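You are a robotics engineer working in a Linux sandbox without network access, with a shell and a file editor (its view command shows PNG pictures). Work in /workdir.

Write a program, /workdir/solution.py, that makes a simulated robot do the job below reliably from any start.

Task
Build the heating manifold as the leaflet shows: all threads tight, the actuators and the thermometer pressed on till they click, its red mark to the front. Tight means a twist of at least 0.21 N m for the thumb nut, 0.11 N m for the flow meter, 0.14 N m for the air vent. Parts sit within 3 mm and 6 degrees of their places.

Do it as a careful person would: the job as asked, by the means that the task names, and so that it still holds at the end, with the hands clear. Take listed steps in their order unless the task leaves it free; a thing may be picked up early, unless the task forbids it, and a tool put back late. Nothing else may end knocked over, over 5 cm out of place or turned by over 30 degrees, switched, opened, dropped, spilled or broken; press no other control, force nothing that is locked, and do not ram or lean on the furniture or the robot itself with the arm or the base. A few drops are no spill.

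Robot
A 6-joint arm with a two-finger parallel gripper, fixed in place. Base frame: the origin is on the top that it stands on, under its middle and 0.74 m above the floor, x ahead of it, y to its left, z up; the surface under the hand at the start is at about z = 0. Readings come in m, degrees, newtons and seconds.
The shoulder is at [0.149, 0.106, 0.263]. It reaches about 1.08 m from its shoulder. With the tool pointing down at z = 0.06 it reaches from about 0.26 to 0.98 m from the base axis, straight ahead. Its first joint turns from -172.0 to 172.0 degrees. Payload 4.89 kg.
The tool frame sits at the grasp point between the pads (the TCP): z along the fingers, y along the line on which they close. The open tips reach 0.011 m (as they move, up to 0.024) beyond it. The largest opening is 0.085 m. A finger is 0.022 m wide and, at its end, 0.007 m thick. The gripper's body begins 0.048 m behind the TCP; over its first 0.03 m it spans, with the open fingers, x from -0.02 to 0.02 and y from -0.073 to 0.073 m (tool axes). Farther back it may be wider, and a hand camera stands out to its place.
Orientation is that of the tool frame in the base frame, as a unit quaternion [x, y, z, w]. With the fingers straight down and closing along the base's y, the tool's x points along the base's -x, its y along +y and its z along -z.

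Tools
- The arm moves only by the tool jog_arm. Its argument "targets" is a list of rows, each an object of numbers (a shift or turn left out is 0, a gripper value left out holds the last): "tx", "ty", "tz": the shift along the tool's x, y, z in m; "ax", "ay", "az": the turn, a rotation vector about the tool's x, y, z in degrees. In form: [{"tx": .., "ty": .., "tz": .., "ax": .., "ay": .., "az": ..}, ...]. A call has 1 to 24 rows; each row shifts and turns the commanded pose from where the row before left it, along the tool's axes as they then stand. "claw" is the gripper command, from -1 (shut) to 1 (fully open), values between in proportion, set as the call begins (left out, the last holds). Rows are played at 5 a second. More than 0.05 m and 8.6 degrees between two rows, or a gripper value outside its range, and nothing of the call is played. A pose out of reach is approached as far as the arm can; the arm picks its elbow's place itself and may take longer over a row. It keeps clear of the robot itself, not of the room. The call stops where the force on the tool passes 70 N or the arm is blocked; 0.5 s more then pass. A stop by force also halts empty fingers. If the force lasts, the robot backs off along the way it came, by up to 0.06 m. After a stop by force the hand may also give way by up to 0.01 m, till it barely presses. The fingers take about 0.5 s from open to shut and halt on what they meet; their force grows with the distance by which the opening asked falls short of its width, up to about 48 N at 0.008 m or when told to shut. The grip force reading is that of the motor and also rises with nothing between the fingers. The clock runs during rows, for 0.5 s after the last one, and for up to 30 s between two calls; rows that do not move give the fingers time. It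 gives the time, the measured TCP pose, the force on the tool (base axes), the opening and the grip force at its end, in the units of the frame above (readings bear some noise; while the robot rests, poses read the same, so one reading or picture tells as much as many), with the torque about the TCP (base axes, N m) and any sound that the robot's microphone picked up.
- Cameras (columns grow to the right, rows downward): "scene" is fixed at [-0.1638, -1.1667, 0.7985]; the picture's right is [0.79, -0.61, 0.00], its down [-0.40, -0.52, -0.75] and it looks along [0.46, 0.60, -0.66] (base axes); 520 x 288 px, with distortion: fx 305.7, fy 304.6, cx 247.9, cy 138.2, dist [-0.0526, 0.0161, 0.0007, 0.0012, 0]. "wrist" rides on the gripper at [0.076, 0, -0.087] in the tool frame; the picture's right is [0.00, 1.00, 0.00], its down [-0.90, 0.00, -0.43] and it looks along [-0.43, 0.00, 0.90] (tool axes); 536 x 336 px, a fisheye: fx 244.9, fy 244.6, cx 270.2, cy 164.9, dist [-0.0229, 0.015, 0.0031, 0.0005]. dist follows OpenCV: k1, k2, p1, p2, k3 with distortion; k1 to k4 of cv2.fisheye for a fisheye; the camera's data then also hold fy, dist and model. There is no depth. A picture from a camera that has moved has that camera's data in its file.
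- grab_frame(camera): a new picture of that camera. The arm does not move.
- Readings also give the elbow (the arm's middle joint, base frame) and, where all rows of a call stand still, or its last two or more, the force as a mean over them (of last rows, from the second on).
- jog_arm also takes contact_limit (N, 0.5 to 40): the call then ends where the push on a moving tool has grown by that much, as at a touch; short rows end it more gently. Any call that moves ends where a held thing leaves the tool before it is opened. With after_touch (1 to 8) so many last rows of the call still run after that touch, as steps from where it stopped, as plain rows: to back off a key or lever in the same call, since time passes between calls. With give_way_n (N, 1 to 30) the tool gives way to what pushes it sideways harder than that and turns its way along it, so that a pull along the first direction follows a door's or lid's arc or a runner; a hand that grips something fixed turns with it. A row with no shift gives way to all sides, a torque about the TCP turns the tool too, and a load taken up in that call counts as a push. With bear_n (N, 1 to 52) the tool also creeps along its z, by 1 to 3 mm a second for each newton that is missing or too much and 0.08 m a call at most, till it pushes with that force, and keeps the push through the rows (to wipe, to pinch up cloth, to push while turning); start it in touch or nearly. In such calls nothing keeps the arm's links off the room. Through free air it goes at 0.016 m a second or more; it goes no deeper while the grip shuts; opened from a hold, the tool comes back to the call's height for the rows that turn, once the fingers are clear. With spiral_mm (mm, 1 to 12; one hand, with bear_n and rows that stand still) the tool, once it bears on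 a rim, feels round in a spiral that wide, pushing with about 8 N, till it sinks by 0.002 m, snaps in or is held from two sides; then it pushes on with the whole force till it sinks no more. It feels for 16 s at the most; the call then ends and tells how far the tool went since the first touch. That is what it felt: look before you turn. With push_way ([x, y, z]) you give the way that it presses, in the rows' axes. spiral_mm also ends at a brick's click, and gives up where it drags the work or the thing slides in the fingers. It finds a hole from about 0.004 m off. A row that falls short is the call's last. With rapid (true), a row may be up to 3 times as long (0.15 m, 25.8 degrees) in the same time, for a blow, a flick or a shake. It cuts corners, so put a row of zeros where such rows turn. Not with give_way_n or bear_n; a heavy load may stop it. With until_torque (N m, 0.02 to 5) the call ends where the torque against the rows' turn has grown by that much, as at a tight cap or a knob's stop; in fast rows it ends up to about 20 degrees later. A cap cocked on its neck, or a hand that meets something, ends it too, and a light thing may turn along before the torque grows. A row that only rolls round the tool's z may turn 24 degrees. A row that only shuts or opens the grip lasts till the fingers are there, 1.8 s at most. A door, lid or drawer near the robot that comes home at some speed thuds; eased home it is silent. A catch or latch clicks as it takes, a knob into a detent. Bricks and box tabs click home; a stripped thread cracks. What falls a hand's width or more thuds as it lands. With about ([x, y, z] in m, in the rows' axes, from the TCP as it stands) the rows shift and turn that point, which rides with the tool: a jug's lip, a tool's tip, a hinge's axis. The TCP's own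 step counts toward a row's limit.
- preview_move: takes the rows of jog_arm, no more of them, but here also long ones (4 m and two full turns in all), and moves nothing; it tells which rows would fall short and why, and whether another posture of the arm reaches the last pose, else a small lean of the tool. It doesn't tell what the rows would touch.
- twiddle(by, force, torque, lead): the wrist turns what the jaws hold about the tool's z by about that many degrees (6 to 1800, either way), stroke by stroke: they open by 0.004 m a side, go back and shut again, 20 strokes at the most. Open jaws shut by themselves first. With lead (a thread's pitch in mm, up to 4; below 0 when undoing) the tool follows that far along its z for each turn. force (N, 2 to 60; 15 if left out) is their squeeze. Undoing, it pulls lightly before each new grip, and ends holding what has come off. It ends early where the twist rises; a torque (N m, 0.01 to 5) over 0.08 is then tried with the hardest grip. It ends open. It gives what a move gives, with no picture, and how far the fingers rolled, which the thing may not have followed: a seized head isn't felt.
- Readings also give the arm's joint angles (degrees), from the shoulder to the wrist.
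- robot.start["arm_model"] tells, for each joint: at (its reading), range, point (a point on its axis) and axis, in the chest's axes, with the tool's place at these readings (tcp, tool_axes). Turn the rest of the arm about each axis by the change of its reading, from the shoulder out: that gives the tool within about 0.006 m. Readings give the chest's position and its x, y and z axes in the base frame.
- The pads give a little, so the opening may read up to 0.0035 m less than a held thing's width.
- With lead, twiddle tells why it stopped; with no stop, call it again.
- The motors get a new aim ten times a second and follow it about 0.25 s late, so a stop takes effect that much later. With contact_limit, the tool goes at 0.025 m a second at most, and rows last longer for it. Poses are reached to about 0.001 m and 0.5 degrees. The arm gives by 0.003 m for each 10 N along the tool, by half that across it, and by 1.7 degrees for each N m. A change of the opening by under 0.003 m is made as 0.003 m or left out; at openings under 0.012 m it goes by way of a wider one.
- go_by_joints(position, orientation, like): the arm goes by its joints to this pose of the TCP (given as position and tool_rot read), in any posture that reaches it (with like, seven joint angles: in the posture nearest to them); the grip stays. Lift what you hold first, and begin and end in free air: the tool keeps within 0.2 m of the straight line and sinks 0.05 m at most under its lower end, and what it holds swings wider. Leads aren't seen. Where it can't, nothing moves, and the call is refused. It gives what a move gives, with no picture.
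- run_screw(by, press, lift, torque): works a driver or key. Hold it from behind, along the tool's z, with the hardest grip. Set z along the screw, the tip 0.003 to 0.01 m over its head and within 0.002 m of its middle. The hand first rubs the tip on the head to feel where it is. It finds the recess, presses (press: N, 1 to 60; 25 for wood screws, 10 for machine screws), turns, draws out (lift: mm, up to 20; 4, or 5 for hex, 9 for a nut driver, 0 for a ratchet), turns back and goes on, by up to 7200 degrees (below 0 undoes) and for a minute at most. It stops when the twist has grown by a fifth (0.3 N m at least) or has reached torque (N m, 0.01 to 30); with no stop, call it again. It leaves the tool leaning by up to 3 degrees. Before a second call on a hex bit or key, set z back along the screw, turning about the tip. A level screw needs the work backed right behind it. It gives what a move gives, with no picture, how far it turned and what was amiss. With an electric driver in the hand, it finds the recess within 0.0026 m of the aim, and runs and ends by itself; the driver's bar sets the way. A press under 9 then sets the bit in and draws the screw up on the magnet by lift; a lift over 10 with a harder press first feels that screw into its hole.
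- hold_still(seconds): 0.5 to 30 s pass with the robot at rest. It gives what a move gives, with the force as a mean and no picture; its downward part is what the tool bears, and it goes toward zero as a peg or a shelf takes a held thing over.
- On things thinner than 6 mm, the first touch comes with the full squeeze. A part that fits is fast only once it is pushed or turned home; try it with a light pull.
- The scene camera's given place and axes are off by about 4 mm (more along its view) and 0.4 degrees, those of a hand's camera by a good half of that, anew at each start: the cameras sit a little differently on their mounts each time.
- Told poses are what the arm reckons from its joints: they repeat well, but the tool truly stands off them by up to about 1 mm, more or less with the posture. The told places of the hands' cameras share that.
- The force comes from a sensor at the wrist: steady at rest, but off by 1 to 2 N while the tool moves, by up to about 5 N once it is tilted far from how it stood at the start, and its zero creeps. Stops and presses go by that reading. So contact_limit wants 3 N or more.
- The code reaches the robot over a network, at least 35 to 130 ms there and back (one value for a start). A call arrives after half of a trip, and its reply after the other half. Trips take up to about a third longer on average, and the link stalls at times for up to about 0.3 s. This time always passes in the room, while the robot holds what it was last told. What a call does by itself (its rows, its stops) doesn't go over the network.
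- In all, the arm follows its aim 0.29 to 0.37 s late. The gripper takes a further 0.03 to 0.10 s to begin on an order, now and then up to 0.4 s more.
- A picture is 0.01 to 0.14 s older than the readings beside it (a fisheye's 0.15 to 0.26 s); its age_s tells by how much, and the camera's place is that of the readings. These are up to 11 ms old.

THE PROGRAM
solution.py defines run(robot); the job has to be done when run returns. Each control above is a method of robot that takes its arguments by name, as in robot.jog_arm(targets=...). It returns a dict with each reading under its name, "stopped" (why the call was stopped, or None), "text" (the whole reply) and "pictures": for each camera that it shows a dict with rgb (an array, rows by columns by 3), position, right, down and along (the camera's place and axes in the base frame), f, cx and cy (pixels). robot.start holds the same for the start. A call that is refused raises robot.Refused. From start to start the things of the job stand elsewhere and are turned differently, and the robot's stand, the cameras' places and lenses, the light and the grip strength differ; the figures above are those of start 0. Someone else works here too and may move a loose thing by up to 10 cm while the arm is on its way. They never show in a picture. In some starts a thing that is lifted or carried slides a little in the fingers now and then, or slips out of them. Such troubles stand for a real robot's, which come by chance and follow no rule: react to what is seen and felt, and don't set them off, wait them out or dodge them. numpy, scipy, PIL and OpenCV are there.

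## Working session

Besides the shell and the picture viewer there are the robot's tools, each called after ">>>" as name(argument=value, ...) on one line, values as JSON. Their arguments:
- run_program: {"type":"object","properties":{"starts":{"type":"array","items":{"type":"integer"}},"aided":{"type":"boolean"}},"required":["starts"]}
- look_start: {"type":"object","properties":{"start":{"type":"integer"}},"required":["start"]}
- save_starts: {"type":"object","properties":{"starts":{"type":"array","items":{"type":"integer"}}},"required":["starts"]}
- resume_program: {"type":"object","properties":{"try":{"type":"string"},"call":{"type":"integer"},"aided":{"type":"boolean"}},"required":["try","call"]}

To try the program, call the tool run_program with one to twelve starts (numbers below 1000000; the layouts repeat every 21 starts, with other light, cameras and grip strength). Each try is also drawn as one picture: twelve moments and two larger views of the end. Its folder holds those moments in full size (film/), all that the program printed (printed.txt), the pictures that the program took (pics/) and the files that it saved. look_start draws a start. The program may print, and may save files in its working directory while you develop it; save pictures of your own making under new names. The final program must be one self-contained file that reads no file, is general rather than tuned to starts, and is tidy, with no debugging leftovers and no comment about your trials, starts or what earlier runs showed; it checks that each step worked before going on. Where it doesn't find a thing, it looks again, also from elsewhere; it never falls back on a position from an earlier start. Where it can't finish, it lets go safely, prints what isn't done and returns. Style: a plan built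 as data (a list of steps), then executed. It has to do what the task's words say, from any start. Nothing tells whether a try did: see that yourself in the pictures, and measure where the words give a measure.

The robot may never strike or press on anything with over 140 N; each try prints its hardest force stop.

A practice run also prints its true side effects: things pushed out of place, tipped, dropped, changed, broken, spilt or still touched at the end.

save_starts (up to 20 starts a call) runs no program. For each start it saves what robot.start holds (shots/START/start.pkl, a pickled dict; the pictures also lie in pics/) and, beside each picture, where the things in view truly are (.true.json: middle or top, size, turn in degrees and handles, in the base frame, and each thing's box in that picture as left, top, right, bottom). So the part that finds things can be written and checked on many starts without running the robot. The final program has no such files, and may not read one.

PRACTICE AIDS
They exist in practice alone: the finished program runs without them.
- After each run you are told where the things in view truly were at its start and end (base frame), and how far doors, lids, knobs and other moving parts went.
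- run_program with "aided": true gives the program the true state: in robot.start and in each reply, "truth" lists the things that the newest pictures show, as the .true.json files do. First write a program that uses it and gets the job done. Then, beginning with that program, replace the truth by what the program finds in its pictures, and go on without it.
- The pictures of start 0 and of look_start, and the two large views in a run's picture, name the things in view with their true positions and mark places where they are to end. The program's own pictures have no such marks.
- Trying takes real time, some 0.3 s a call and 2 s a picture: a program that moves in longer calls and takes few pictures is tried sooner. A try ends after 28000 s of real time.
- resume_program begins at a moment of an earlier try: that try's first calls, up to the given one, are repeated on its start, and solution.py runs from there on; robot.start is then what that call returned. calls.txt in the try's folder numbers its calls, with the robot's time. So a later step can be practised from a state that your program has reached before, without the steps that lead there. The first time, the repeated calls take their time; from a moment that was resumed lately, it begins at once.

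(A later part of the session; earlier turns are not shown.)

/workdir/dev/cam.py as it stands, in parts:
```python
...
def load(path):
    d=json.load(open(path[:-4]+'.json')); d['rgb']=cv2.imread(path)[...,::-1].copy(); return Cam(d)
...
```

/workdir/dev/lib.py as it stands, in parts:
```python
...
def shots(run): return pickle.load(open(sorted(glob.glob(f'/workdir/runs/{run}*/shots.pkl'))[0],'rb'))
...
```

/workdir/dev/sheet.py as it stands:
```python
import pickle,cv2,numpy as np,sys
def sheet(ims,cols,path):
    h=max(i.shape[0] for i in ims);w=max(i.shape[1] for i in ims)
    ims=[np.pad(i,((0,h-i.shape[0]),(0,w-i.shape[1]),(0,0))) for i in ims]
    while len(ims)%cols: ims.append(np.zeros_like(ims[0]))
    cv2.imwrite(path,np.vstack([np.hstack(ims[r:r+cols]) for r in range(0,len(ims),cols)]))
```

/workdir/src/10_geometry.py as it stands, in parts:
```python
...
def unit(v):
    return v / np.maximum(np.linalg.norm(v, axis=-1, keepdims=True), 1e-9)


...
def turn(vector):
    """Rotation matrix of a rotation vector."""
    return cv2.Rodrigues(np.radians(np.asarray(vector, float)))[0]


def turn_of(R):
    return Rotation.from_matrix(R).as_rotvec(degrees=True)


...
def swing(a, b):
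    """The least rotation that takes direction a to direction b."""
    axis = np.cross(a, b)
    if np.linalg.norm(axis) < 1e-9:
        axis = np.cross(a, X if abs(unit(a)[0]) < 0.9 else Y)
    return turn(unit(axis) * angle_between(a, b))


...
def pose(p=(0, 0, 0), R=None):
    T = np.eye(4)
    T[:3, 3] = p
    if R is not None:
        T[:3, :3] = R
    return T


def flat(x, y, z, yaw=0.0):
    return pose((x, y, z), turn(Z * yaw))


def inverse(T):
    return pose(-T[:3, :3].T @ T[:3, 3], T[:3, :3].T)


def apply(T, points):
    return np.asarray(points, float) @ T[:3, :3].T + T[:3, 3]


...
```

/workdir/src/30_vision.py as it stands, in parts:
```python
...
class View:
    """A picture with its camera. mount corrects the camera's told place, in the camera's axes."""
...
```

```bash
cd /workdir; python - <<'E'
import json,numpy as np,pickle
for n in range(20):
    T=json.load(open(f'shots/{n}/pics/000_scene.true.json'))['things']
    T2=json.load(open(f'shots/{n}/pics/000_wrist.true.json'))['things']
    seen={(t['name'],tuple(t['centre'])):t for t in T+T2}
    fb=[t for t in seen.values() if t['name']=='flow bar'][0]
    yaw=round(fb['yaw']/45)*45; c,s=np.cos(np.radians(yaw)),np.sin(np.radians(yaw));R=np.array([[c,-s],[s,c]])
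    o=np.array(fb['centre'][:2])*1000-R@[-2,245]
    out=[]
    for t in seen.values():
        if t['name'] in('flow bar','return bar','flow meter'): continue
        p=R.T@(np.array(t['centre'][:2])*1000-o)
        r=np.hypot(t['centre'][0]*1000-60,t['centre'][1]*1000)
        out.append(f"{t['name'].split()[0][:3] if 'ring' in t['name'] else t['name'].split()[1][:3]}({p[0]:.0f},{p[1]:.0f},{t['centre'][2]*1000:.0f}"+(f" y{(t['yaw']-yaw):.0f}" if 'strap' in t['name'] else '')+(f" T{t['tilt']}" if t['tilt'] else '')+(f" R{r:.0f}" if r>880 or r<300 else '')+")")
    print(n,np.round(o),yaw,fb['yaw'],' '.join(sorted(out)))
E
```

```text
0 [ 320. -520.] 0 0.0 act(-106,-387,38 R920) act(-7,-408,38 R962) ada(-130,-259,18) ada(116,-323,18 R923) ada(5,-343,18 R903) loc(-127,-32,23) loc(-223,-60,11) loc(43,-262,23) nut(167,-259,20 R888) nut(181,-384,10 T18 R1006) str(-83,405,19 y-90 R211) str(62,439,13 y-64 T6)
1 [ 320. -470.] 0 0.0 act(-90,-400,38 R886) act(0,-400,38 R908) ada(-252,-234,6) ada(160,-388,18 R955) ada(85,-317,18) loc(-194,-40,15 T90) loc(-86,-255,23) loc(30,-242,23) nut(169,-321,20 R900) nut(2,-318,20) str(-83,405,19 y-90 R189) str(124,456,13 y22 T5)
2 [ 320. -420.] 0 0.0 act(-90,-400,38) act(0,-400,38) ada(-181,-328,14 T23) ada(20,-285,18) ada(90,-327,18) loc(-165,-167,23) loc(-202,-265,11) loc(149,-262,23) nut(149,-315,20) nut(157,-382,20 R904) str(-83,405,19 y-90 R178) str(151,420,13 y143 T5)
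3 [ 320. -520.] 0 0.0 act(-90,-400,38 R936) act(0,-400,38 R956) ada(-257,-301,6) ada(112,-320,18 R919) ada(169,-397,18 R1012) loc(-195,-385,11 R907) loc(-204,-38,15 T90) loc(-36,-345,23 R894) nut(-5,-261,20) nut(55,-244,20) str(-83,405,19 y-90 R211) str(131,422,13 y160 T5)
4 [ 320. -520.] 0 0.0 act(-11,-405,38 R958) act(-90,-400,38 R936) ada(-174,-248,17 T33) ada(0,-327,18 R886) ada(128,-322,18 R927) loc(-13,-253,23) loc(-184,-70,17 T29) loc(-84,-328,23) nut(181,-225,13 T68) nut(66,-260,20) str(-83,405,19 y-90 R211) str(111,430,13 y-130 T6)
5 [ 320. -470.] 0 0.0 act(-14,-412,38 R916) act(-90,-400,38 R886) ada(-149,-273,18) ada(56,-257,18) ada(90,-327,18) loc(-128,-100,23) loc(-213,-82,11) loc(-28,-294,23) nut(179,-293,13 T69 R880) nut(184,-249,12 T48) str(-83,405,19 y-90 R189) str(122,441,13 y26 T5)
6 [ 320. -520.] 0 0.0 act(-4,-415,38 R969) act(-90,-400,38 R936) ada(-219,-45,6) ada(179,-367,14 T26 R990) ada(90,-327,18 R916) loc(-125,-253,23) loc(-182,-206,17 T33) loc(28,-346,23 R913) nut(116,-249,20) nut(66,-260,20) str(-83,405,19 y-90 R211) str(82,430,19 y99)
7 [ 320. -520.] 0 0.0 act(-102,-417,38 R950) act(-14,-398,38 R950) ada(-104,-347,18 R881) ada(122,-337,18 R938) ada(31,-321,18 R890) loc(-192,-371,11 R894) loc(-225,-195,11) loc(4,-243,23) nut(128,-260,20) nut(66,-260,20) str(-83,405,19 y-90 R211) str(127,426,13 y-129 T8)
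8 [ 320. -520.] 0 0.0 act(-81,-399,38 R936) act(0,-400,38 R956) ada(-269,-97,6) ada(0,-327,18 R886) ada(107,-320,18 R917) loc(-1,-260,23) loc(-153,-79,23) loc(-196,-284,11) nut(166,-403,20 R1017) nut(47,-254,20) str(-83,405,19 y-90 R211) str(113,456,13 y-172 T5)
9 [ 594. -142.] 45 45.0 act(-90,-400,38 R897) act(1,-400,38 R920) ada(-161,-354,18) ada(-20,-274,18) ada(164,-296,18 R891) loc(-164,-101,23) loc(-194,-224,11) loc(185,-445,15 T90 R1032) nut(156,-241,20) nut(55,-272,20) str(-188,117,13 y54 T5) str(61,435,13 y-198 T5)
10 [ 320. -520.] 0 0.0 act(-74,-403,38 R942) act(0,-400,38 R956) ada(-318,-344,6) ada(0,-327,18 R886) ada(126,-333,18 R936) loc(-10,-242,23) loc(-205,-191,11) loc(-214,-126,11) nut(128,-260,20) nut(65,-278,20) str(-83,405,19 y-90 R211) str(136,444,10 y-107)
11 [ 320. -420.] 0 0.0 act(-102,-390,38) act(0,-400,38) ada(-176,-283,16 T29) ada(0,-327,18) ada(112,-334,18) loc(-1,-260,23) loc(-138,29,23) loc(-214,25,11) nut(126,-281,20) nut(179,-300,13 T58) str(-83,405,19 y-90 R178) str(109,426,13 y140 T5)
12 [ 320. -420.] 0 0.0 act(-90,-400,38) act(0,-400,38) ada(-178,-377,15 T27) ada(0,-327,18) ada(155,-399,18 R918) loc(-19,-273,23) loc(-210,-49,11) loc(-219,-199,11) nut(66,-260,20) nut(86,-341,20) str(-83,405,19 y-90 R178) str(122,444,13 y-139 T5)
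13 [ 320. -520.] 0 0.0 act(-94,-410,38 R945) act(0,-400,38 R956) ada(-144,-53,18) ada(-18,-333,18 R887) ada(163,-331,18 R950) loc(-154,73,23) loc(-186,-178,11) loc(89,-326,23 R915) nut(154,-252,20) nut(66,-260,20) str(-221,163,13 y-114 T5) str(-34,456,13 y-78 T5 R235)
14 [ 320. -520.] 0 0.0 act(-98,-411,38 R945) act(0,-400,38 R956) ada(-15,-324,18) ada(-156,-317,18) ada(90,-327,18 R916) loc(-197,-205,15 T90) loc(-215,-297,11) loc(69,-248,23) nut(128,-260,20) nut(168,-367,20 R985) str(-43,436,13 y-164 T5 R233) str(83,405,19 y-90)
15 [ 320. -520.] 0 0.0 act(-90,-400,38 R936) act(0,-400,38 R956) ada(-152,-20,18) ada(153,-364,18 R976) ada(71,-333,18 R915) loc(-1,-260,23) loc(-194,-169,15 T90) loc(-223,-6,11) nut(112,-255,20) nut(157,-303,20 R923) str(-75,451,13 y14 T5 R197) str(115,452,13 y-129 T5)
16 [ 320. -520.] 0 0.0 act(-10,-385,38 R939) act(-90,-400,38 R936) ada(-227,-104,6) ada(1,-249,18) ada(72,-312,18 R896) loc(-156,-269,23) loc(-207,-283,11) loc(167,-316,23 R939) nut(128,-260,20) nut(66,-260,20) str(-66,189,19 y97) str(74,434,13 y167 T5)
17 [ 319. -520.] 0 0.0 act(-12,-417,38 R969) act(-89,-400,38 R936) ada(-187,-244,12 T18) ada(-25,-320,18) ada(91,-327,18 R916) loc(-198,-101,11) loc(-215,-19,11) loc(200,-264,15 T90 R908) nut(160,-377,20 R990) nut(36,-348,20 R917) str(-82,405,19 y-90 R211) str(141,451,13 y121 T5)
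18 [ 594. -142.] 45 45.0 act(-90,-400,38 R897) act(1,-400,38 R920) ada(-103,-303,18) ada(-25,-317,18) ada(152,-260,18) loc(-188,-163,11) loc(-199,18,15 T90) loc(200,-411,15 T90 R1009) nut(152,-363,20 R944) nut(52,-268,20) str(-83,405,19 y-90 R208) str(159,410,13 y114 T5)
19 [ 320. -470.] 0 0.0 act(-73,-414,38 R904) act(0,-400,38 R908) ada(-287,-253,6) ada(-36,-335,18) ada(26,-253,18) loc(-144,-3,23) loc(-211,-175,11) loc(-38,-243,23) nut(128,-260,20) nut(186,-361,14 T90 R943) str(-51,425,13 y29 T5 R214) str(99,411,19 y-103)
```

View /workdir/v/all0.png

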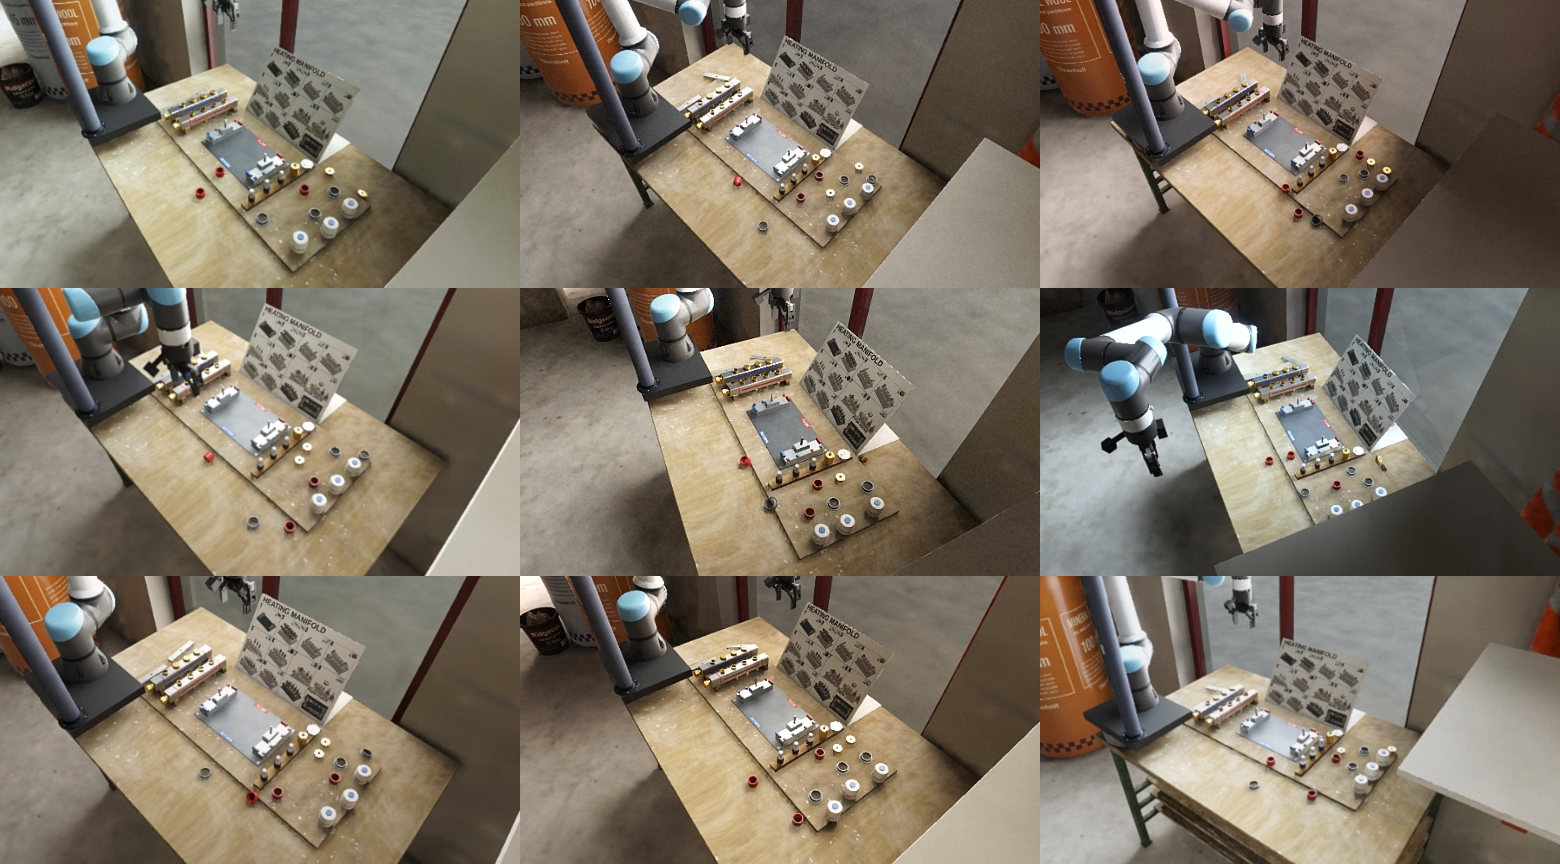

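View /workdir/v/all1.png

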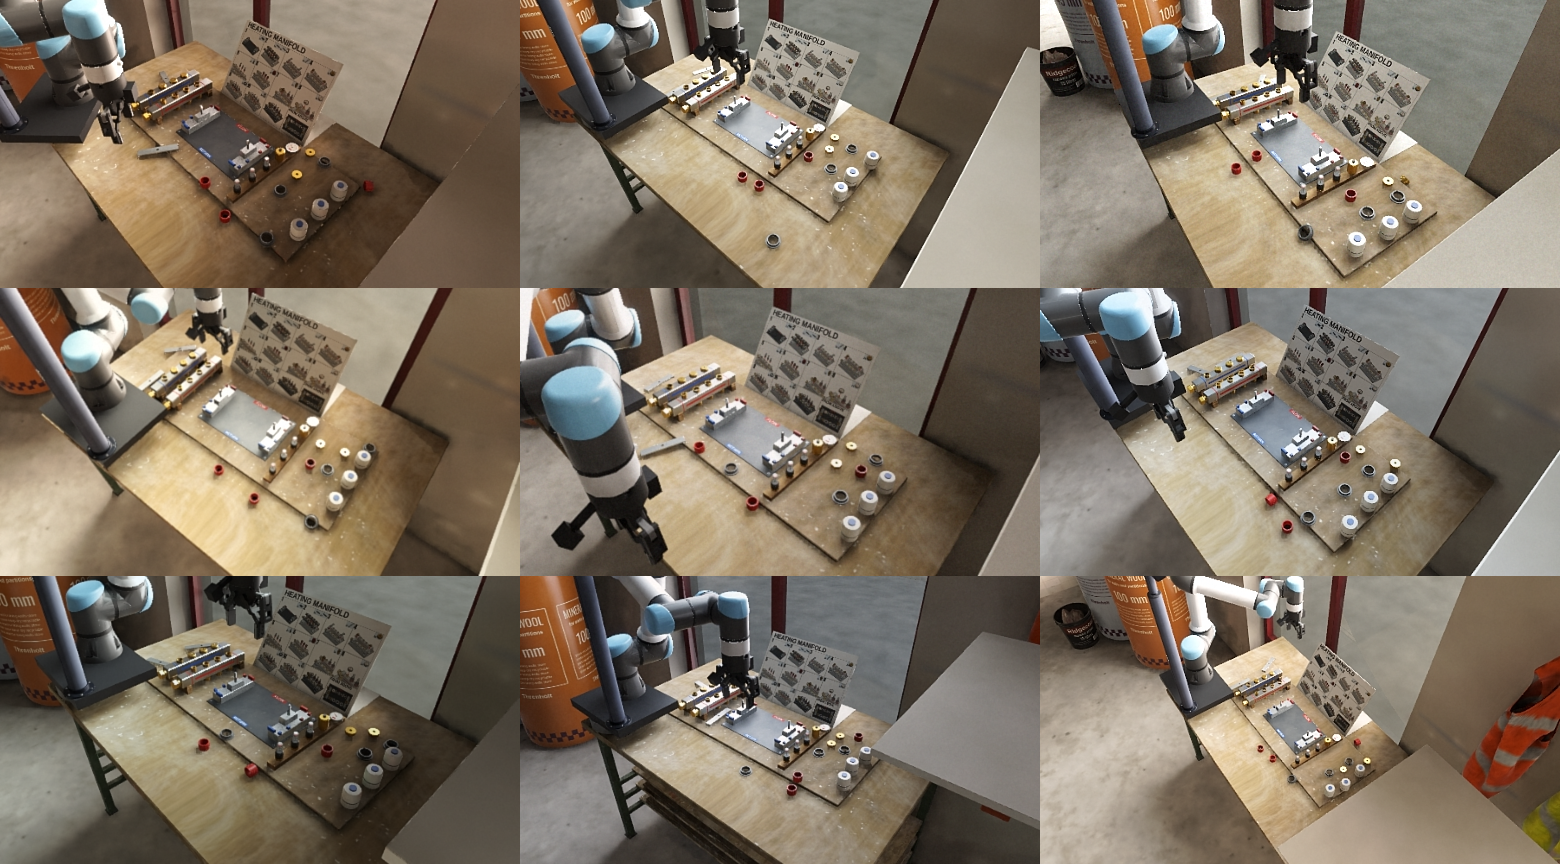

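```bash
cd /workdir; cat runs/005_start0/printed.txt | cut -c1-260 | head -70; python - <<'E'
import pickle
d=pickle.load(open('/workdir/shots/9/start.pkl','rb'))
print({k:v for k,v in d.items() if k not in('pictures','text')})
print(d['pictures']['wrist'].keys())
E
```

```text
go [ 0.32 -0.5   0.2 ] err [0.  0.8 0.1] [ 0.23 -0.11 -0.11] F [-0.4, 0.5, -0.2] open 0.0852 t 3.3 J [-76.3, 17.3, 0.0, 108.1, 125.6, 90.0, -76.3]
zero [0.  0.8 0.1] [ 0.23 -0.11 -0.11] [-0.4, 0.4, -0.1] [-0.05, -0.05, 0.0] 4.2
zero [0.  0.8 0.1] [ 0.23 -0.11 -0.11] [-0.2, 0.5, -0.4] [-0.06, -0.03, 0.0] 5.0
zero [0.  0.8 0.1] [ 0.23 -0.11 -0.11] [-0.4, 0.4, -0.3] [-0.04, -0.04, 0.0] 5.9
hold [0.  0.8 0.1] [ 0.23 -0.11 -0.11] [-0.3, 0.5, -0.3] [-0.06, -0.02, 0.0] 7.4
y+.3 [0.  0.5 0.1] [ 0.23 -0.11 -0.11] [-0.1, 0.5, -0.3] [-0.06, 0.0, 0.0] 9.1
y+.3 [0.  0.2 0.1] [ 0.23 -0.11 -0.11] [-0.2, 0.5, -0.3] [-0.06, -0.02, 0.0] 10.0
y+.3 [ 0.  -0.1  0.1] [ 0.23 -0.11 -0.11] [0.0, 0.4, -0.4] [-0.06, 0.0, -0.01] 10.8
y+.3 [-0.1  0.9  0. ] [ 0.23 -0.11 -0.11] [-0.3, 0.4, -0.3] [-0.05, -0.03, 0.0] 11.7
y+.3 [-0.1  0.6  0. ] [ 0.23 -0.11 -0.11] [-0.4, 0.7, -0.2] [-0.08, -0.06, 0.01] 12.5
y+.3 [0.  0.3 0. ] [ 0.23 -0.11 -0.11] [-0.2, 0.2, -0.3] [-0.02, -0.02, 0.01] 13.4
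y-.3 [0.  0.6 0. ] [ 0.23 -0.11 -0.11] [-0.4, 0.3, -0.3] [-0.04, -0.06, 0.0] 14.2
y-.3 [0.  0.9 0. ] [ 0.23 -0.11 -0.11] [-0.4, 0.4, -0.3] [-0.06, -0.05, 0.01] 15.1
y-.3 [ 0.  -0.1 -0.2] [ 0.23 -0.11 -0.11] [0.3, 0.1, -0.2] [-0.01, 0.06, 0.0] 15.9
y-.3 [ 0.   0.2 -0.1] [ 0.23 -0.11 -0.11] [0.2, 0.0, -0.1] [0.01, 0.05, 0.0] 16.8
y-.3 [ 0.   0.5 -0.1] [ 0.23 -0.11 -0.11] [0.2, 0.1, -0.2] [-0.01, 0.04, 0.0] 17.6
y-.3 [ 0.   0.8 -0.2] [ 0.23 -0.11 -0.11] [0.3, 0.2, -0.3] [-0.03, 0.04, 0.0] 18.5
y+40 [-0.2  0.6  0.4] [ 0.34 -0.11  0.  ] [0.1, -0.2, -0.4] [0.01, 0.0, 0.01] 19.3
zero [-0.3  0.3  0.4] [ 0.23 -0.11  0.  ] [0.1, -0.2, -0.5] [0.04, 0.01, 0.0] 20.2
y-40 [-0.1  0.4  0. ] [ 0.23 -0.11 -0.11] [-0.3, 0.1, 0.0] [-0.02, -0.03, -0.01] 21.4
zero [-0.1  0.5  0. ] [ 0.23 -0.11 -0.11] [-0.3, 0.1, 0.0] [-0.02, -0.03, -0.01] 22.3
y+40 [0.5 0.7 0. ] [ 0.34 -0.11  0.  ] [-0.5, -0.4, -0.3] [0.07, -0.08, -0.01] 23.1
zero [0.4 0.3 0. ] [ 0.23 -0.11 -0.11] [-0.6, -0.6, -0.5] [0.1, -0.1, -0.01] 24.0
y-40 [0.3 0.4 0.3] [ 0.23 -0.11 -0.11] [0.2, -0.1, -0.4] [0.02, 0.05, -0.01] 25.2
zero [0.3 0.5 0.4] [ 0.23 -0.11 -0.11] [0.2, 0.3, -0.5] [-0.03, 0.05, 0.0] 26.1
y+40 [-0.1  0.1 -0.3] [ 0.34 -0.11  0.  ] [-0.2, -0.6, -0.7] [0.09, -0.03, -0.01] 26.9
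zero [-0.2 -0.2 -0.4] [ 0.23 -0.11  0.  ] [-0.2, -0.6, -0.8] [0.09, -0.04, -0.01] 27.8
y-40 [-0.4  0.5  0.3] [ 0.23 -0.11 -0.11] [0.2, 0.3, -0.7] [-0.04, 0.04, 0.0] 29.1
zero [-0.3  0.6  0.3] [ 0.23 -0.11 -0.11] [0.2, 0.3, -0.6] [-0.03, 0.05, 0.0] 29.9
claw 0.6 0.068 0.1 [0.3, 0.2, -0.6]
claw 0.2 0.0512 0.1 [0.1, 0.2, -0.5]
claw 0 0.042 0.1 [0.2, 0.2, -0.7]
claw -0.2 0.034 0.1 [0.3, 0.2, -0.7]
claw -0.3 0.0299 0.1 [0.3, 0.3, -0.7]
claw -0.5 0.0213 0.2 [0.3, 0.2, -0.6]
claw -0.7 0.0133 0.1 [0.3, 0.3, -0.7]
claw -1 0.0 36.4 [0.3, 0.4, -0.8]
claw -0.3 0.0299 0.1 [0.1, 0.3, -0.7]
claw 0 0.0428 0.1 [0.3, 0.1, -0.6]
claw -1 0.0 35.9 [0.4, 0.1, -0.7]
go [ 0.32  -0.5    0.055] err [-0.1  0.4 -0.2] [-0.11  0.   -0.11] F [-0.2, 0.4, -0.3] open 0.0 t 47.9 J [-76.3, 32.4, 0.0, 113.5, 145.9, 90.0, -76.4]
touch [  0.4   0.  -14.1] [ 0.   -0.11 -0.11] [0.5, 0.0, 0.7] [0.02, 0.08, 0.0] 50.3
clock: 50.3
position: [0.3203, -0.4996, 0.0407]
tool_rot: [-0.001, 1.0, 0.0, 0.001]
force: [0.5, 0.0, 0.7]
moment: [0.02, 0.08, 0.0]
opening: 0.0
grip_force: 36.3
joint angles: [-76.3, 34.1, 0.0, 113.7, 147.9, 89.9, -76.3]
elbow: [0.1229, -0.2299, 0.615]
joints allow a turn about the tool's z of: [250.0, -100.0]
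chest position: [-0.0, -0.0001, 0.263]
chest axes: [[1.0, 0.0, 0.0], [0.0, 1.0, 0.0], [0.0, 0.0, 1.0]]
stopped in row 10: the force on the tool changed by as much as was asked; the commanded pose now lies on the row's line, as far along as the tool got
dict_keys(['stopped', 'text', 'clock', 'position', 'tool_rot', 'force', 'moment', 'opening', 'grip_force', 'joint angles', 'elbow', "joints allow a turn about the tool's z of", 'chest position', 'chest axes', 'stopped in row 10', 'pictures'])
zero [  0.4  -0.1 -14.1] [ 0.    0.   -0.11] [0.2, -0.1, 0.1] [0.01, 0.04, 0.01] 51.2
zero [  0.4  -0.1 -14.1] [ 0.    0.   -0.11] [0.3, -0.1, 0.1] [0.01, 0.04, 0.01] 52.0
bear [  0.4  -0.1 -14.1] [ 0.11 -0.11 -0.11] [-1.9, 4.9, 15.9] [0.09, -0.06, -0.01] 53.9
clock: 53.9
position: [0.3203, -0.4997, 0.0407]
tool_rot: [-0.001, 1.0, -0.001, 0.001]
force: [-1.9, 4.9, 15.9]
mean force: [-1.23, 4.58, 14.49]
moment: [0.09, -0.06, -0.01]
opening: 0.0
grip_force: 35.7
joint angles: [-76.2, 34.2, 0.0, 113.8, 148.0, 90.0, -76.3]
elbow: [0.1239, -0.2299, 0.6152]
joints allow a turn about the tool's z of: [250.0, -100.0]
{'stopped': None, 'clock': 0.0, 'position': [0.3805, -0.3697, 0.2905], 'tool_rot': [0.0, 1.0, 0.0, 0.0], 'force': [0.0, 0.0, 0.0], 'moment': [0.0, 0.0, 0.0], 'opening': 0.0853, 'grip_force': 0.1, 'joint angles': [-65.0, 1.5, 0.0, 111.9, 113.3, 90.0, -65.0], 'elbow': [0.0708, -0.0069, 0.6882], 'chest position': [-0.0002, -0.0, 0.2631], 'chest axes': [[1.0, 0.0, 0.0], [0.0, 1.0, 0.0], [0.0, 0.0, 1.0]], 'arm_model': {'at': [-64.98, 1.45, 0.0, 111.88, 113.34, 89.99, -64.99], 'range': [[-170.0, 170.0], [-95.0, 112.0], [0.0, 0.0], [2.0, 164.0], [-66.0, 273.0], [-170.0, 170.0], [-175.0, 175.0]], 'point': [[0.06, 0.0, 0.0], [0.185, 0.0584, 0.0], [0.185, 0.0584, 0.0], [0.0709, -0.0068, 0.4249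], [0.2231, -0.333, 0.2696], [0.3382, -0.2792, 0.2696], [0.3805, -0.3699, 0.1696]], 'axis': [[0.0, 0.0, 1.0], [0.9061, 0.423, 0.0], [0.0, 0.0, 0.0], [0.9061, 0.423, 0.0], [-0.9061, -0.423, 0.0], [-0.423, 0.9061, 0.0], [0.0001, 0.0001, -1.0]], 'slides': [False, False, False, False, False, False, False], 'tcp': [0.3806, -0.3698, 0.0276], 'tool_axes': [[-1.0, -0.0002, -0.0001], [-0.0002, 1.0, 0.0001], [0.0001, 0.0001, -1.0]]}}
dict_keys(['position', 'right', 'down', 'along', 'f', 'cx', 'cy', 'fy', 'dist', 'model', 'age_s', 'rgb'])
```

```bash
cd /workdir; cat > src/40_arm.py <<'E'
# ---------------------------------------------------------------- the arm

SHOULDER = np.array([60.0, 0.0, 263.0])
SIDE_STEP, WRIST_STEP, HAND_LENGTH = 134.0, 100.0, 242.0
SPAN = (168.0, 806.0)
MAX_ROLL = 170.0


def wrist_frame(p, way):
    """For a TCP and a pointing direction: the span from shoulder to wrist, and the tool's x at zero roll."""
    wrist = p - HAND_LENGTH * way - SHOULDER
    off = math.hypot(wrist[0], wrist[1])
    first = math.atan2(wrist[1], wrist[0]) - math.asin(min(1.0, SIDE_STEP / off))
    out, left = np.array([math.cos(first), math.sin(first), 0]), np.array([-math.sin(first), math.cos(first), 0])
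    step = unit(np.cross(way, left))
    joint = wrist - WRIST_STEP * step
    return math.hypot(joint @ out, joint[2]) * (joint @ out > 60), -step


def roll_of(T):
    """The last joint's angle at a tool pose."""
    zero = wrist_frame(T[:3, 3], T[:3, 2])[1]
    return math.degrees(math.atan2(np.cross(zero, T[:3, 0]) @ T[:3, 2], zero @ T[:3, 0]))


def rolled(p, way, roll):
    """The tool pose at p that points along way with the last joint at roll."""
    x = turn(way * roll) @ wrist_frame(p, way)[1]
    return pose(p, np.array([x, np.cross(way, x), way]).T)


def reachable(T):
    return SPAN[0] < wrist_frame(T[:3, 3], T[:3, 2])[0] < SPAN[1] and abs(roll_of(T)) <= MAX_ROLL + 0.5


def glide(A, B, step=46.0, bend=8.0):
    """Poses from A to B on a straight line; the last joint turns the way that keeps it in its range."""
    first, last = roll_of(A), roll_of(B)
    tilt = turn_of(swing(A[:3, 2], B[:3, 2]))
    count = max(1, math.ceil(np.linalg.norm(B[:3, 3] - A[:3, 3]) / step))
    while True:
        poses = [rolled(A[:3, 3] + s * (B[:3, 3] - A[:3, 3]), turn(s * tilt) @ A[:3, 2], first + s * (last - first))
                 for s in np.linspace(0, 1, count + 1)]
        most = max(np.linalg.norm(turn_of(a[:3, :3].T @ b[:3, :3])) for a, b in zip(poses, poses[1:]))
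        if most <= bend:
            return poses[1:]
        count = math.ceil(count * most / bend)


class Blocked(Exception):
    """A move did not get where it was sent."""


class Arm:
    """The robot's controls in mm and degrees, with the commanded pose kept track of."""

    def __init__(self, robot):
        self.robot = robot
        self.mount = np.eye(4)
        self._note(robot.start)
        self.aim = self.T

    def _note(self, reply):
        self.reply = reply
        self.T = pose(np.array(reply["position"]) * 1000, Rotation.from_quat(reply["tool_rot"]).as_matrix())
        self.opening = reply["opening"] * 1000
        self.force = np.array(reply.get("mean force", reply["force"]), float)
        self.heard = str(reply.get("heard", ""))
        return reply

    def send(self, control, **arguments):
        """Runs a control that steers the arm by itself."""
        reply = self._note(getattr(self.robot, control)(**arguments))
        self.aim = self.T
        return reply

    def jog(self, poses, opening=None, **options):
        """Plays a row for each pose. Returns why it stopped early, or None."""
        if opening is not None:
            options["claw"] = float(np.clip(opening / 42.5 - 1, -1, 1))
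        for first in range(0, len(poses), 24):
            rows = []
            for T in poses[first:first + 24]:
                step = inverse(self.aim) @ T
                values = np.round(np.r_[step[:3, 3] / 1000, turn_of(step[:3, :3])], 7)
                rows.append(dict(zip(("tx", "ty", "tz", "ax", "ay", "az"), values.tolist())))
                self.aim = T
            reply = self._note(self.robot.jog_arm(targets=rows, **options))
            stopped = reply["stopped"] or ("out of reach" if "out of reach" in reply["text"] else None)
            if stopped or "bear_n" in options:
                self.aim = self.T
            if stopped:
                return stopped

    def follow(self, poses, opening=None, rest=1):
        stopped = self.jog(poses + [poses[-1]] * rest, opening)
        if stopped:
            raise Blocked(stopped)

    def settle(self, T):
        """Brings the measured pose to T, where a move left it a little off."""
        for _ in range(2):
            off = inverse(self.T) @ T
            if np.linalg.norm(off[:3, 3]) < 0.9 and np.linalg.norm(turn_of(off[:3, :3])) < 0.4:
                return
            self.aim = self.T
            self.follow(glide(self.aim, T))

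    def roll_to(self, roll, opening=None, sink=0.0, **options):
        """Turns the last joint alone; sink is how far the tool goes along its z meanwhile."""
        start, by = self.aim, roll - roll_of(self.aim)
        shares = np.linspace(0, 1, math.ceil(abs(by) / 23.5) + 1)[1:]
        return self.jog([start @ pose(Z * sink * s, turn(Z * by * s)) for s in shares] + [start @ pose(Z * sink, turn(Z * by))], opening, **options)

    def claw(self, opening):
        self.jog([self.aim] * 2, opening)

    def look(self):
        return View(self.robot.grab_frame(camera="wrist")["pictures"]["wrist"], self.mount, self.T, self.opening)
E
cat > dev/e7.py <<'E'
import pickle,time
def run(robot):
    a=Arm(robot); shots=[]; t0=time.time()
    def snap(name):
        r=robot.grab_frame(camera='wrist'); r['name']=name; r['state']={k:v for k,v in a.reply.items() if k not in('pictures','truth')}; shots.append(r); return r
    fb=[t for t in robot.start['truth'] if t['name']=='flow bar'][0]
    yaw=round(fb['yaw']/45)*45; K=flat(0,0,0,yaw); K[:2,3]=np.array(fb['centre'][:2])*1000-K[:2,:2]@[-2,245]
    def down(x,y,z,yw): return K@pose((x,y,z),turn(Z*yw)@np.diag([-1.,1,-1]))
    def go(T,rest=2): a.follow(glide(a.aim,T),rest=rest)
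    go(rolled(np.array([*a.T[:2,3],max(340,a.T[2,3])]),-Z,roll_of(a.T)),0)
    go(rolled(np.array([450.,-300,480]),-Z,0)); snap('high')
    truth={}
    def note(r):
        for t in r['truth']: truth[(t['name'],tuple(np.round(np.array(t['centre'])*100/1.0).astype(int)))]=t
    note(robot.start)
    for x,y,z in ((40,500,250),(-30,290,250),(-60,60,250),(-110,-190,230),(60,-190,230)):
        T=down(x,y,z,-90); assert reachable(T),(x,y); go(T); note(snap('survey'))
    go(rolled(apply(K,(0,0,150)),-Z,-135))
    for roll in (-135,-45,45,135):
        if roll>-135: a.roll_to(roll); a.follow([a.aim],rest=0)
        snap('calib')
    seen=[]
    todo=[t for t in truth.values() if t['name'] not in('flow meter',)]
    todo.sort(key=lambda t:-apply(inverse(K),np.array(t['centre'])*1000)[1])
    for t in todo:
        c=np.array(t['centre'])*1000
        if any(np.linalg.norm(c-s)<10 for s in seen): continue
        seen.append(c); out=unit((c-SHOULDER)*(1,1,0))
        for lean in (0,10,-10,20,-20,30,-30,40,50):
            way=unit(-Z+out*math.tan(math.radians(lean)))
            T=rolled(c-way*(135-c[2] if c[2]<45 else 85),way,20)
            if reachable(T) and T[2,3]>95: break
        else: print('none',t); continue
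        if all(reachable(P) for P in glide(a.aim,T)):
            a.follow(glide(a.aim,T),opening=55,rest=2); snap(t['name'])
        else: print('no path',t)
    go(rolled(np.array([450.,-300,250]),-Z,0))
    print('real',time.time()-t0,'sim',a.reply['clock'])
    pickle.dump(shots,open('shots.pkl','wb'))
E
cat > dev/mk.sh <<'E'
#!/bin/sh
cd /workdir; for f in src/*.py "$@"; do cat $f; printf '\n\n'; done > solution.py
E
chmod +x dev/mk.sh; dev/mk.sh dev/e7.py; cd dev; python - <<'E'
from lib import *
for n in (0,5,9):
    d=pickle.load(open(f'/workdir/shots/{n}/start.pkl','rb'))
    T=pose(np.array(d['position'])*1000,Rotation.from_quat(d['tool_rot']).as_matrix()); print(roll_of(T),d['joint angles'],wrist_frame(T[:3,3],T[:3,2])[0])
E
```

```text
-40.27253121726699 [-40.1, -4.0, 0.0, 107.7, 103.9, 90.0, -40.2] 482.5325088665876
-123.74141824310037 [-123.7, 50.1, 0.0, 16.8, 67.0, 90.0, -123.7] 808.4480244735182
-64.97203369734397 [-65.0, 1.5, 0.0, 111.9, 113.3, 90.0, -65.0] 458.2109440523414
```

>>> run_program(starts=[1,4,5,9], aided=true)

```text
start 1: the program ran to its end; ended at 64 s after 54 calls; force stops 0; side effects: none; picture: runs/010_start1/film.png
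truly, at the start (base frame, m): flow bar middle [0.318, -0.225, 0.052], turned 0.0 degrees; return bar middle [0.318, -0.145, 0.051], turned 0.0 degrees; clamp strap middle [0.237, -0.065, 0.019], turned -90.0 degrees; clamp strap middle [0.444, -0.014, 0.013], turned 22.0 degrees; lock ring middle [0.234, -0.725, 0.023], turned -136.0 degrees; adapter ring middle [0.068, -0.704, 0.006], turned -30.0 degrees; lock ring middle [0.126, -0.51, 0.015], turned -56.0 degrees; adapter ring middle [0.48, -0.858, 0.018], turned -86.0 degrees; lock ring middle [0.35, -0.712, 0.023], turned -12.0 degrees; adapter ring middle [0.405, -0.787, 0.018], turned 175.0 degrees; thumb nut middle [0.489, -0.791, 0.02], turned -58.0 degrees; thumb nut middle [0.322, -0.788, 0.02], turned -85.0 degrees; flow meter middle [0.2, -0.665, 0.05], turned -90.0 degrees; valve actuator middle [0.23, -0.87, 0.038], turned -90.0 degrees; flow meter middle [0.26, -0.665, 0.05], turned -90.0 degrees; valve actuator middle [0.32, -0.87, 0.038], turned -90.0 degrees
truly, at the end (base frame, m): flow bar middle [0.318, -0.225, 0.052], turned 0.0 degrees; return bar middle [0.318, -0.145, 0.051], turned 0.0 degrees; clamp strap middle [0.237, -0.065, 0.019], turned -90.0 degrees; clamp strap middle [0.444, -0.014, 0.013], turned 22.0 degrees; lock ring middle [0.234, -0.725, 0.023], turned -136.0 degrees; adapter ring middle [0.068, -0.704, 0.006], turned -30.0 degrees; lock ring middle [0.126, -0.51, 0.015], turned -56.0 degrees; adapter ring middle [0.48, -0.858, 0.018], turned -86.0 degrees; lock ring middle [0.35, -0.712, 0.023], turned -12.0 degrees; adapter ring middle [0.405, -0.787, 0.018], turned 175.0 degrees; thumb nut middle [0.489, -0.791, 0.02], turned -58.0 degrees; thumb nut middle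 [0.322, -0.788, 0.02], turned -85.0 degrees; flow meter middle [0.2, -0.665, 0.05], turned -90.0 degrees; valve actuator middle [0.23, -0.87, 0.038], turned -90.0 degrees; flow meter middle [0.26, -0.665, 0.05], turned -90.0 degrees; valve actuator middle [0.32, -0.87, 0.038], turned -90.0 degrees
real 74.79257369041443 sim 64.5

start 4: the program ran to its end; ended at 64 s after 54 calls; force stops 0; side effects: none; picture: runs/010_start4/film.png
truly, at the start (base frame, m): flow bar middle [0.318, -0.275, 0.052], turned 0.0 degrees; return bar middle [0.318, -0.195, 0.051], turned 0.0 degrees; clamp strap middle [0.237, -0.115, 0.019], turned -90.0 degrees; clamp strap middle [0.431, -0.09, 0.013], turned -130.0 degrees; lock ring middle [0.136, -0.59, 0.017], turned 144.0 degrees; adapter ring middle [0.146, -0.768, 0.017], turned 35.0 degrees; lock ring middle [0.236, -0.848, 0.023], turned -167.0 degrees; adapter ring middle [0.32, -0.847, 0.018], turned -90.0 degrees; lock ring middle [0.307, -0.773, 0.023], turned 97.0 degrees; adapter ring middle [0.448, -0.842, 0.018], turned 131.0 degrees; thumb nut middle [0.386, -0.78, 0.02], turned -90.0 degrees; thumb nut middle [0.501, -0.745, 0.013], turned -74.0 degrees; flow meter middle [0.2, -0.715, 0.05], turned -90.0 degrees; valve actuator middle [0.23, -0.92, 0.038], turned -90.0 degrees; flow meter middle [0.26, -0.715, 0.05], turned -90.0 degrees; valve actuator middle [0.309, -0.925, 0.038], turned 157.0 degrees
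truly, at the end (base frame, m): flow bar middle [0.318, -0.275, 0.052], turned 0.0 degrees; return bar middle [0.318, -0.195, 0.051], turned 0.0 degrees; clamp strap middle [0.237, -0.115, 0.019], turned -90.0 degrees; clamp strap middle [0.431, -0.09, 0.013], turned -130.0 degrees; lock ring middle [0.136, -0.59, 0.017], turned 144.0 degrees; adapter ring middle [0.146, -0.768, 0.017], turned 35.0 degrees; lock ring middle [0.236, -0.848, 0.023], turned -167.0 degrees; adapter ring middle [0.32, -0.847, 0.018], turned -90.0 degrees; lock ring middle [0.307, -0.773, 0.023], turned 97.0 degrees; adapter ring middle [0.448, -0.842, 0.018], turned 131.0 degrees; thumb nut middle [0.386, -0.78, 0.02], turned -90.0 degrees; thumb nut middle [0.501, -0.745, 0.013], turned -74.0 degrees; flow meter middle [0.2, -0.715, 0.05], turned -90.0 degrees; valve actuator middle [0.23, -0.92, 0.038], turned -90.0 degrees; flow meter middle [0.26, -0.715, 0.05], turned -90.0 degrees; valve actuator middle [0.309, -0.925, 0.038], turned 157.0 degrees
real 75.01604628562927 sim 64.2

start 5: the program crashed; ended at 2 s after 2 calls; force stops 0; side effects: none; picture: runs/010_start5/film.png
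truly, at the start (base frame, m): flow bar middle [0.318, -0.225, 0.052], turned 0.0 degrees; return bar middle [0.318, -0.145, 0.051], turned 0.0 degrees; clamp strap middle [0.237, -0.065, 0.019], turned -90.0 degrees; clamp strap middle [0.442, -0.029, 0.013], turned 26.0 degrees; lock ring middle [0.107, -0.552, 0.011], turned 92.0 degrees; adapter ring middle [0.171, -0.743, 0.018], turned 145.0 degrees; lock ring middle [0.192, -0.57, 0.023], turned 13.0 degrees; adapter ring middle [0.376, -0.727, 0.018], turned 128.0 degrees; lock ring middle [0.292, -0.764, 0.023], turned 160.0 degrees; adapter ring middle [0.41, -0.797, 0.018], turned -90.0 degrees; thumb nut middle [0.499, -0.763, 0.013], turned 103.0 degrees; thumb nut middle [0.504, -0.719, 0.012], turned 111.0 degrees; flow meter middle [0.2, -0.665, 0.05], turned -90.0 degrees; valve actuator middle [0.23, -0.87, 0.038], turned -90.0 degrees; flow meter middle [0.26, -0.665, 0.05], turned -90.0 degrees; valve actuator middle [0.306, -0.882, 0.038], turned 134.0 degrees
truly, at the end (base frame, m): flow bar middle [0.318, -0.225, 0.052], turned 0.0 degrees; return bar middle [0.318, -0.145, 0.051], turned 0.0 degrees; clamp strap middle [0.237, -0.065, 0.019], turned -90.0 degrees; clamp strap middle [0.442, -0.029, 0.013], turned 26.0 degrees; lock ring middle [0.107, -0.552, 0.011], turned 92.0 degrees; adapter ring middle [0.171, -0.743, 0.018], turned 145.0 degrees; lock ring middle [0.192, -0.57, 0.023], turned 13.0 degrees; adapter ring middle [0.376, -0.727, 0.018], turned 128.0 degrees; lock ring middle [0.292, -0.764, 0.023], turned 160.0 degrees; adapter ring middle [0.41, -0.797, 0.018], turned -90.0 degrees; thumb nut middle [0.499, -0.763, 0.013], turned 103.0 degrees; thumb nut middle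 [0.504, -0.719, 0.012], turned 111.0 degrees; flow meter middle [0.2, -0.665, 0.05], turned -90.0 degrees; valve actuator middle [0.23, -0.87, 0.038], turned -90.0 degrees; flow meter middle [0.26, -0.665, 0.05], turned -90.0 degrees; valve actuator middle [0.306, -0.882, 0.038], turned 134.0 degrees
Traceback (most recent call last):
  File "solution.py", line 515, in run
    go(rolled(np.array([450.,-300,480]),-Z,0)); snap('high')
    ~~^^^^^^^^^^^^^^^^^^^^^^^^^^^^^^^^^^^^^^^^
  File "solution.py", line 513, in go
    def go(T,rest=2): a.follow(glide(a.aim,T),rest=rest)
                      ~~~~~~~~^^^^^^^^^^^^^^^^^^^^^^^^^^
  File "solution.py", line 481, in follow
    raise Blocked(stopped)
<run_path>.Blocked: out of reach

start 9: the program ran to its end; ended at 67 s after 54 calls; force stops 0; side effects: none; picture: runs/010_start9/film.png
truly, at the start (base frame, m): flow bar middle [0.419, 0.03, 0.052], turned 45.0 degrees; return bar middle [0.362, 0.087, 0.051], turned 45.0 degrees; clamp strap middle [0.378, -0.192, 0.013], turned 99.0 degrees; clamp strap middle [0.329, 0.209, 0.013], turned -153.0 degrees; lock ring middle [0.549, -0.329, 0.023], turned 82.0 degrees; adapter ring middle [0.73, -0.506, 0.018], turned -29.0 degrees; lock ring middle [0.615, -0.437, 0.011], turned 24.0 degrees; adapter ring middle [0.773, -0.35, 0.018], turned -58.0 degrees; lock ring middle [1.039, -0.326, 0.015], turned 88.0 degrees; adapter ring middle [0.919, -0.235, 0.018], turned -151.0 degrees; thumb nut middle [0.825, -0.295, 0.02], turned 129.0 degrees; thumb nut middle [0.875, -0.202, 0.02], turned -135.0 degrees; flow meter middle [0.647, -0.364, 0.05], turned -45.0 degrees; valve actuator middle [0.813, -0.488, 0.038], turned -45.0 degrees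; flow meter middle [0.689, -0.322, 0.05], turned -45.0 degrees; valve actuator middle [0.877, -0.424, 0.038], turned -45.0 degrees
truly, at the end (base frame, m): flow bar middle [0.419, 0.03, 0.052], turned 45.0 degrees; return bar middle [0.362, 0.087, 0.051], turned 45.0 degrees; clamp strap middle [0.378, -0.192, 0.013], turned 99.0 degrees; lock ring middle [0.549, -0.329, 0.023], turned 82.0 degrees; adapter ring middle [0.73, -0.506, 0.018], turned -29.0 degrees; lock ring middle [0.615, -0.437, 0.011], turned 24.0 degrees; adapter ring middle [0.773, -0.35, 0.018], turned -58.0 degrees; lock ring middle [1.039, -0.326, 0.015], turned 88.0 degrees; adapter ring middle [0.919, -0.235, 0.018], turned -151.0 degrees; thumb nut middle [0.825, -0.295, 0.02], turned 129.0 degrees; thumb nut middle [0.875, -0.202, 0.02], turned -135.0 degrees; flow meter middle [0.647, -0.364, 0.05], turned -45.0 degrees; valve actuator middle [0.813, -0.488, 0.038], turned -45.0 degrees; flow meter middle [0.689, -0.322, 0.05], turned -45.0 degrees; valve actuator middle [0.877, -0.424, 0.038], turned -45.0 degrees; flow meter middle [0.732, -0.279, 0.05], turned -45.0 degrees
real 75.41806387901306 sim 67.3
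```

```bash
cd /workdir; python - <<'E'
s=open('dev/e7.py').read()
s=s.replace("    go(rolled(np.array([*a.T[:2,3],max(340,a.T[2,3])]),-Z,roll_of(a.T)),0)\n","    go(rolled(np.array([*(a.T[:2,3]*0.85),max(340,a.T[2,3])]),-Z,roll_of(a.T)),0)\n")
open('dev/e7.py','w').write(s)
E
dev/mk.sh dev/e7.py
```

```text
(no output)
```

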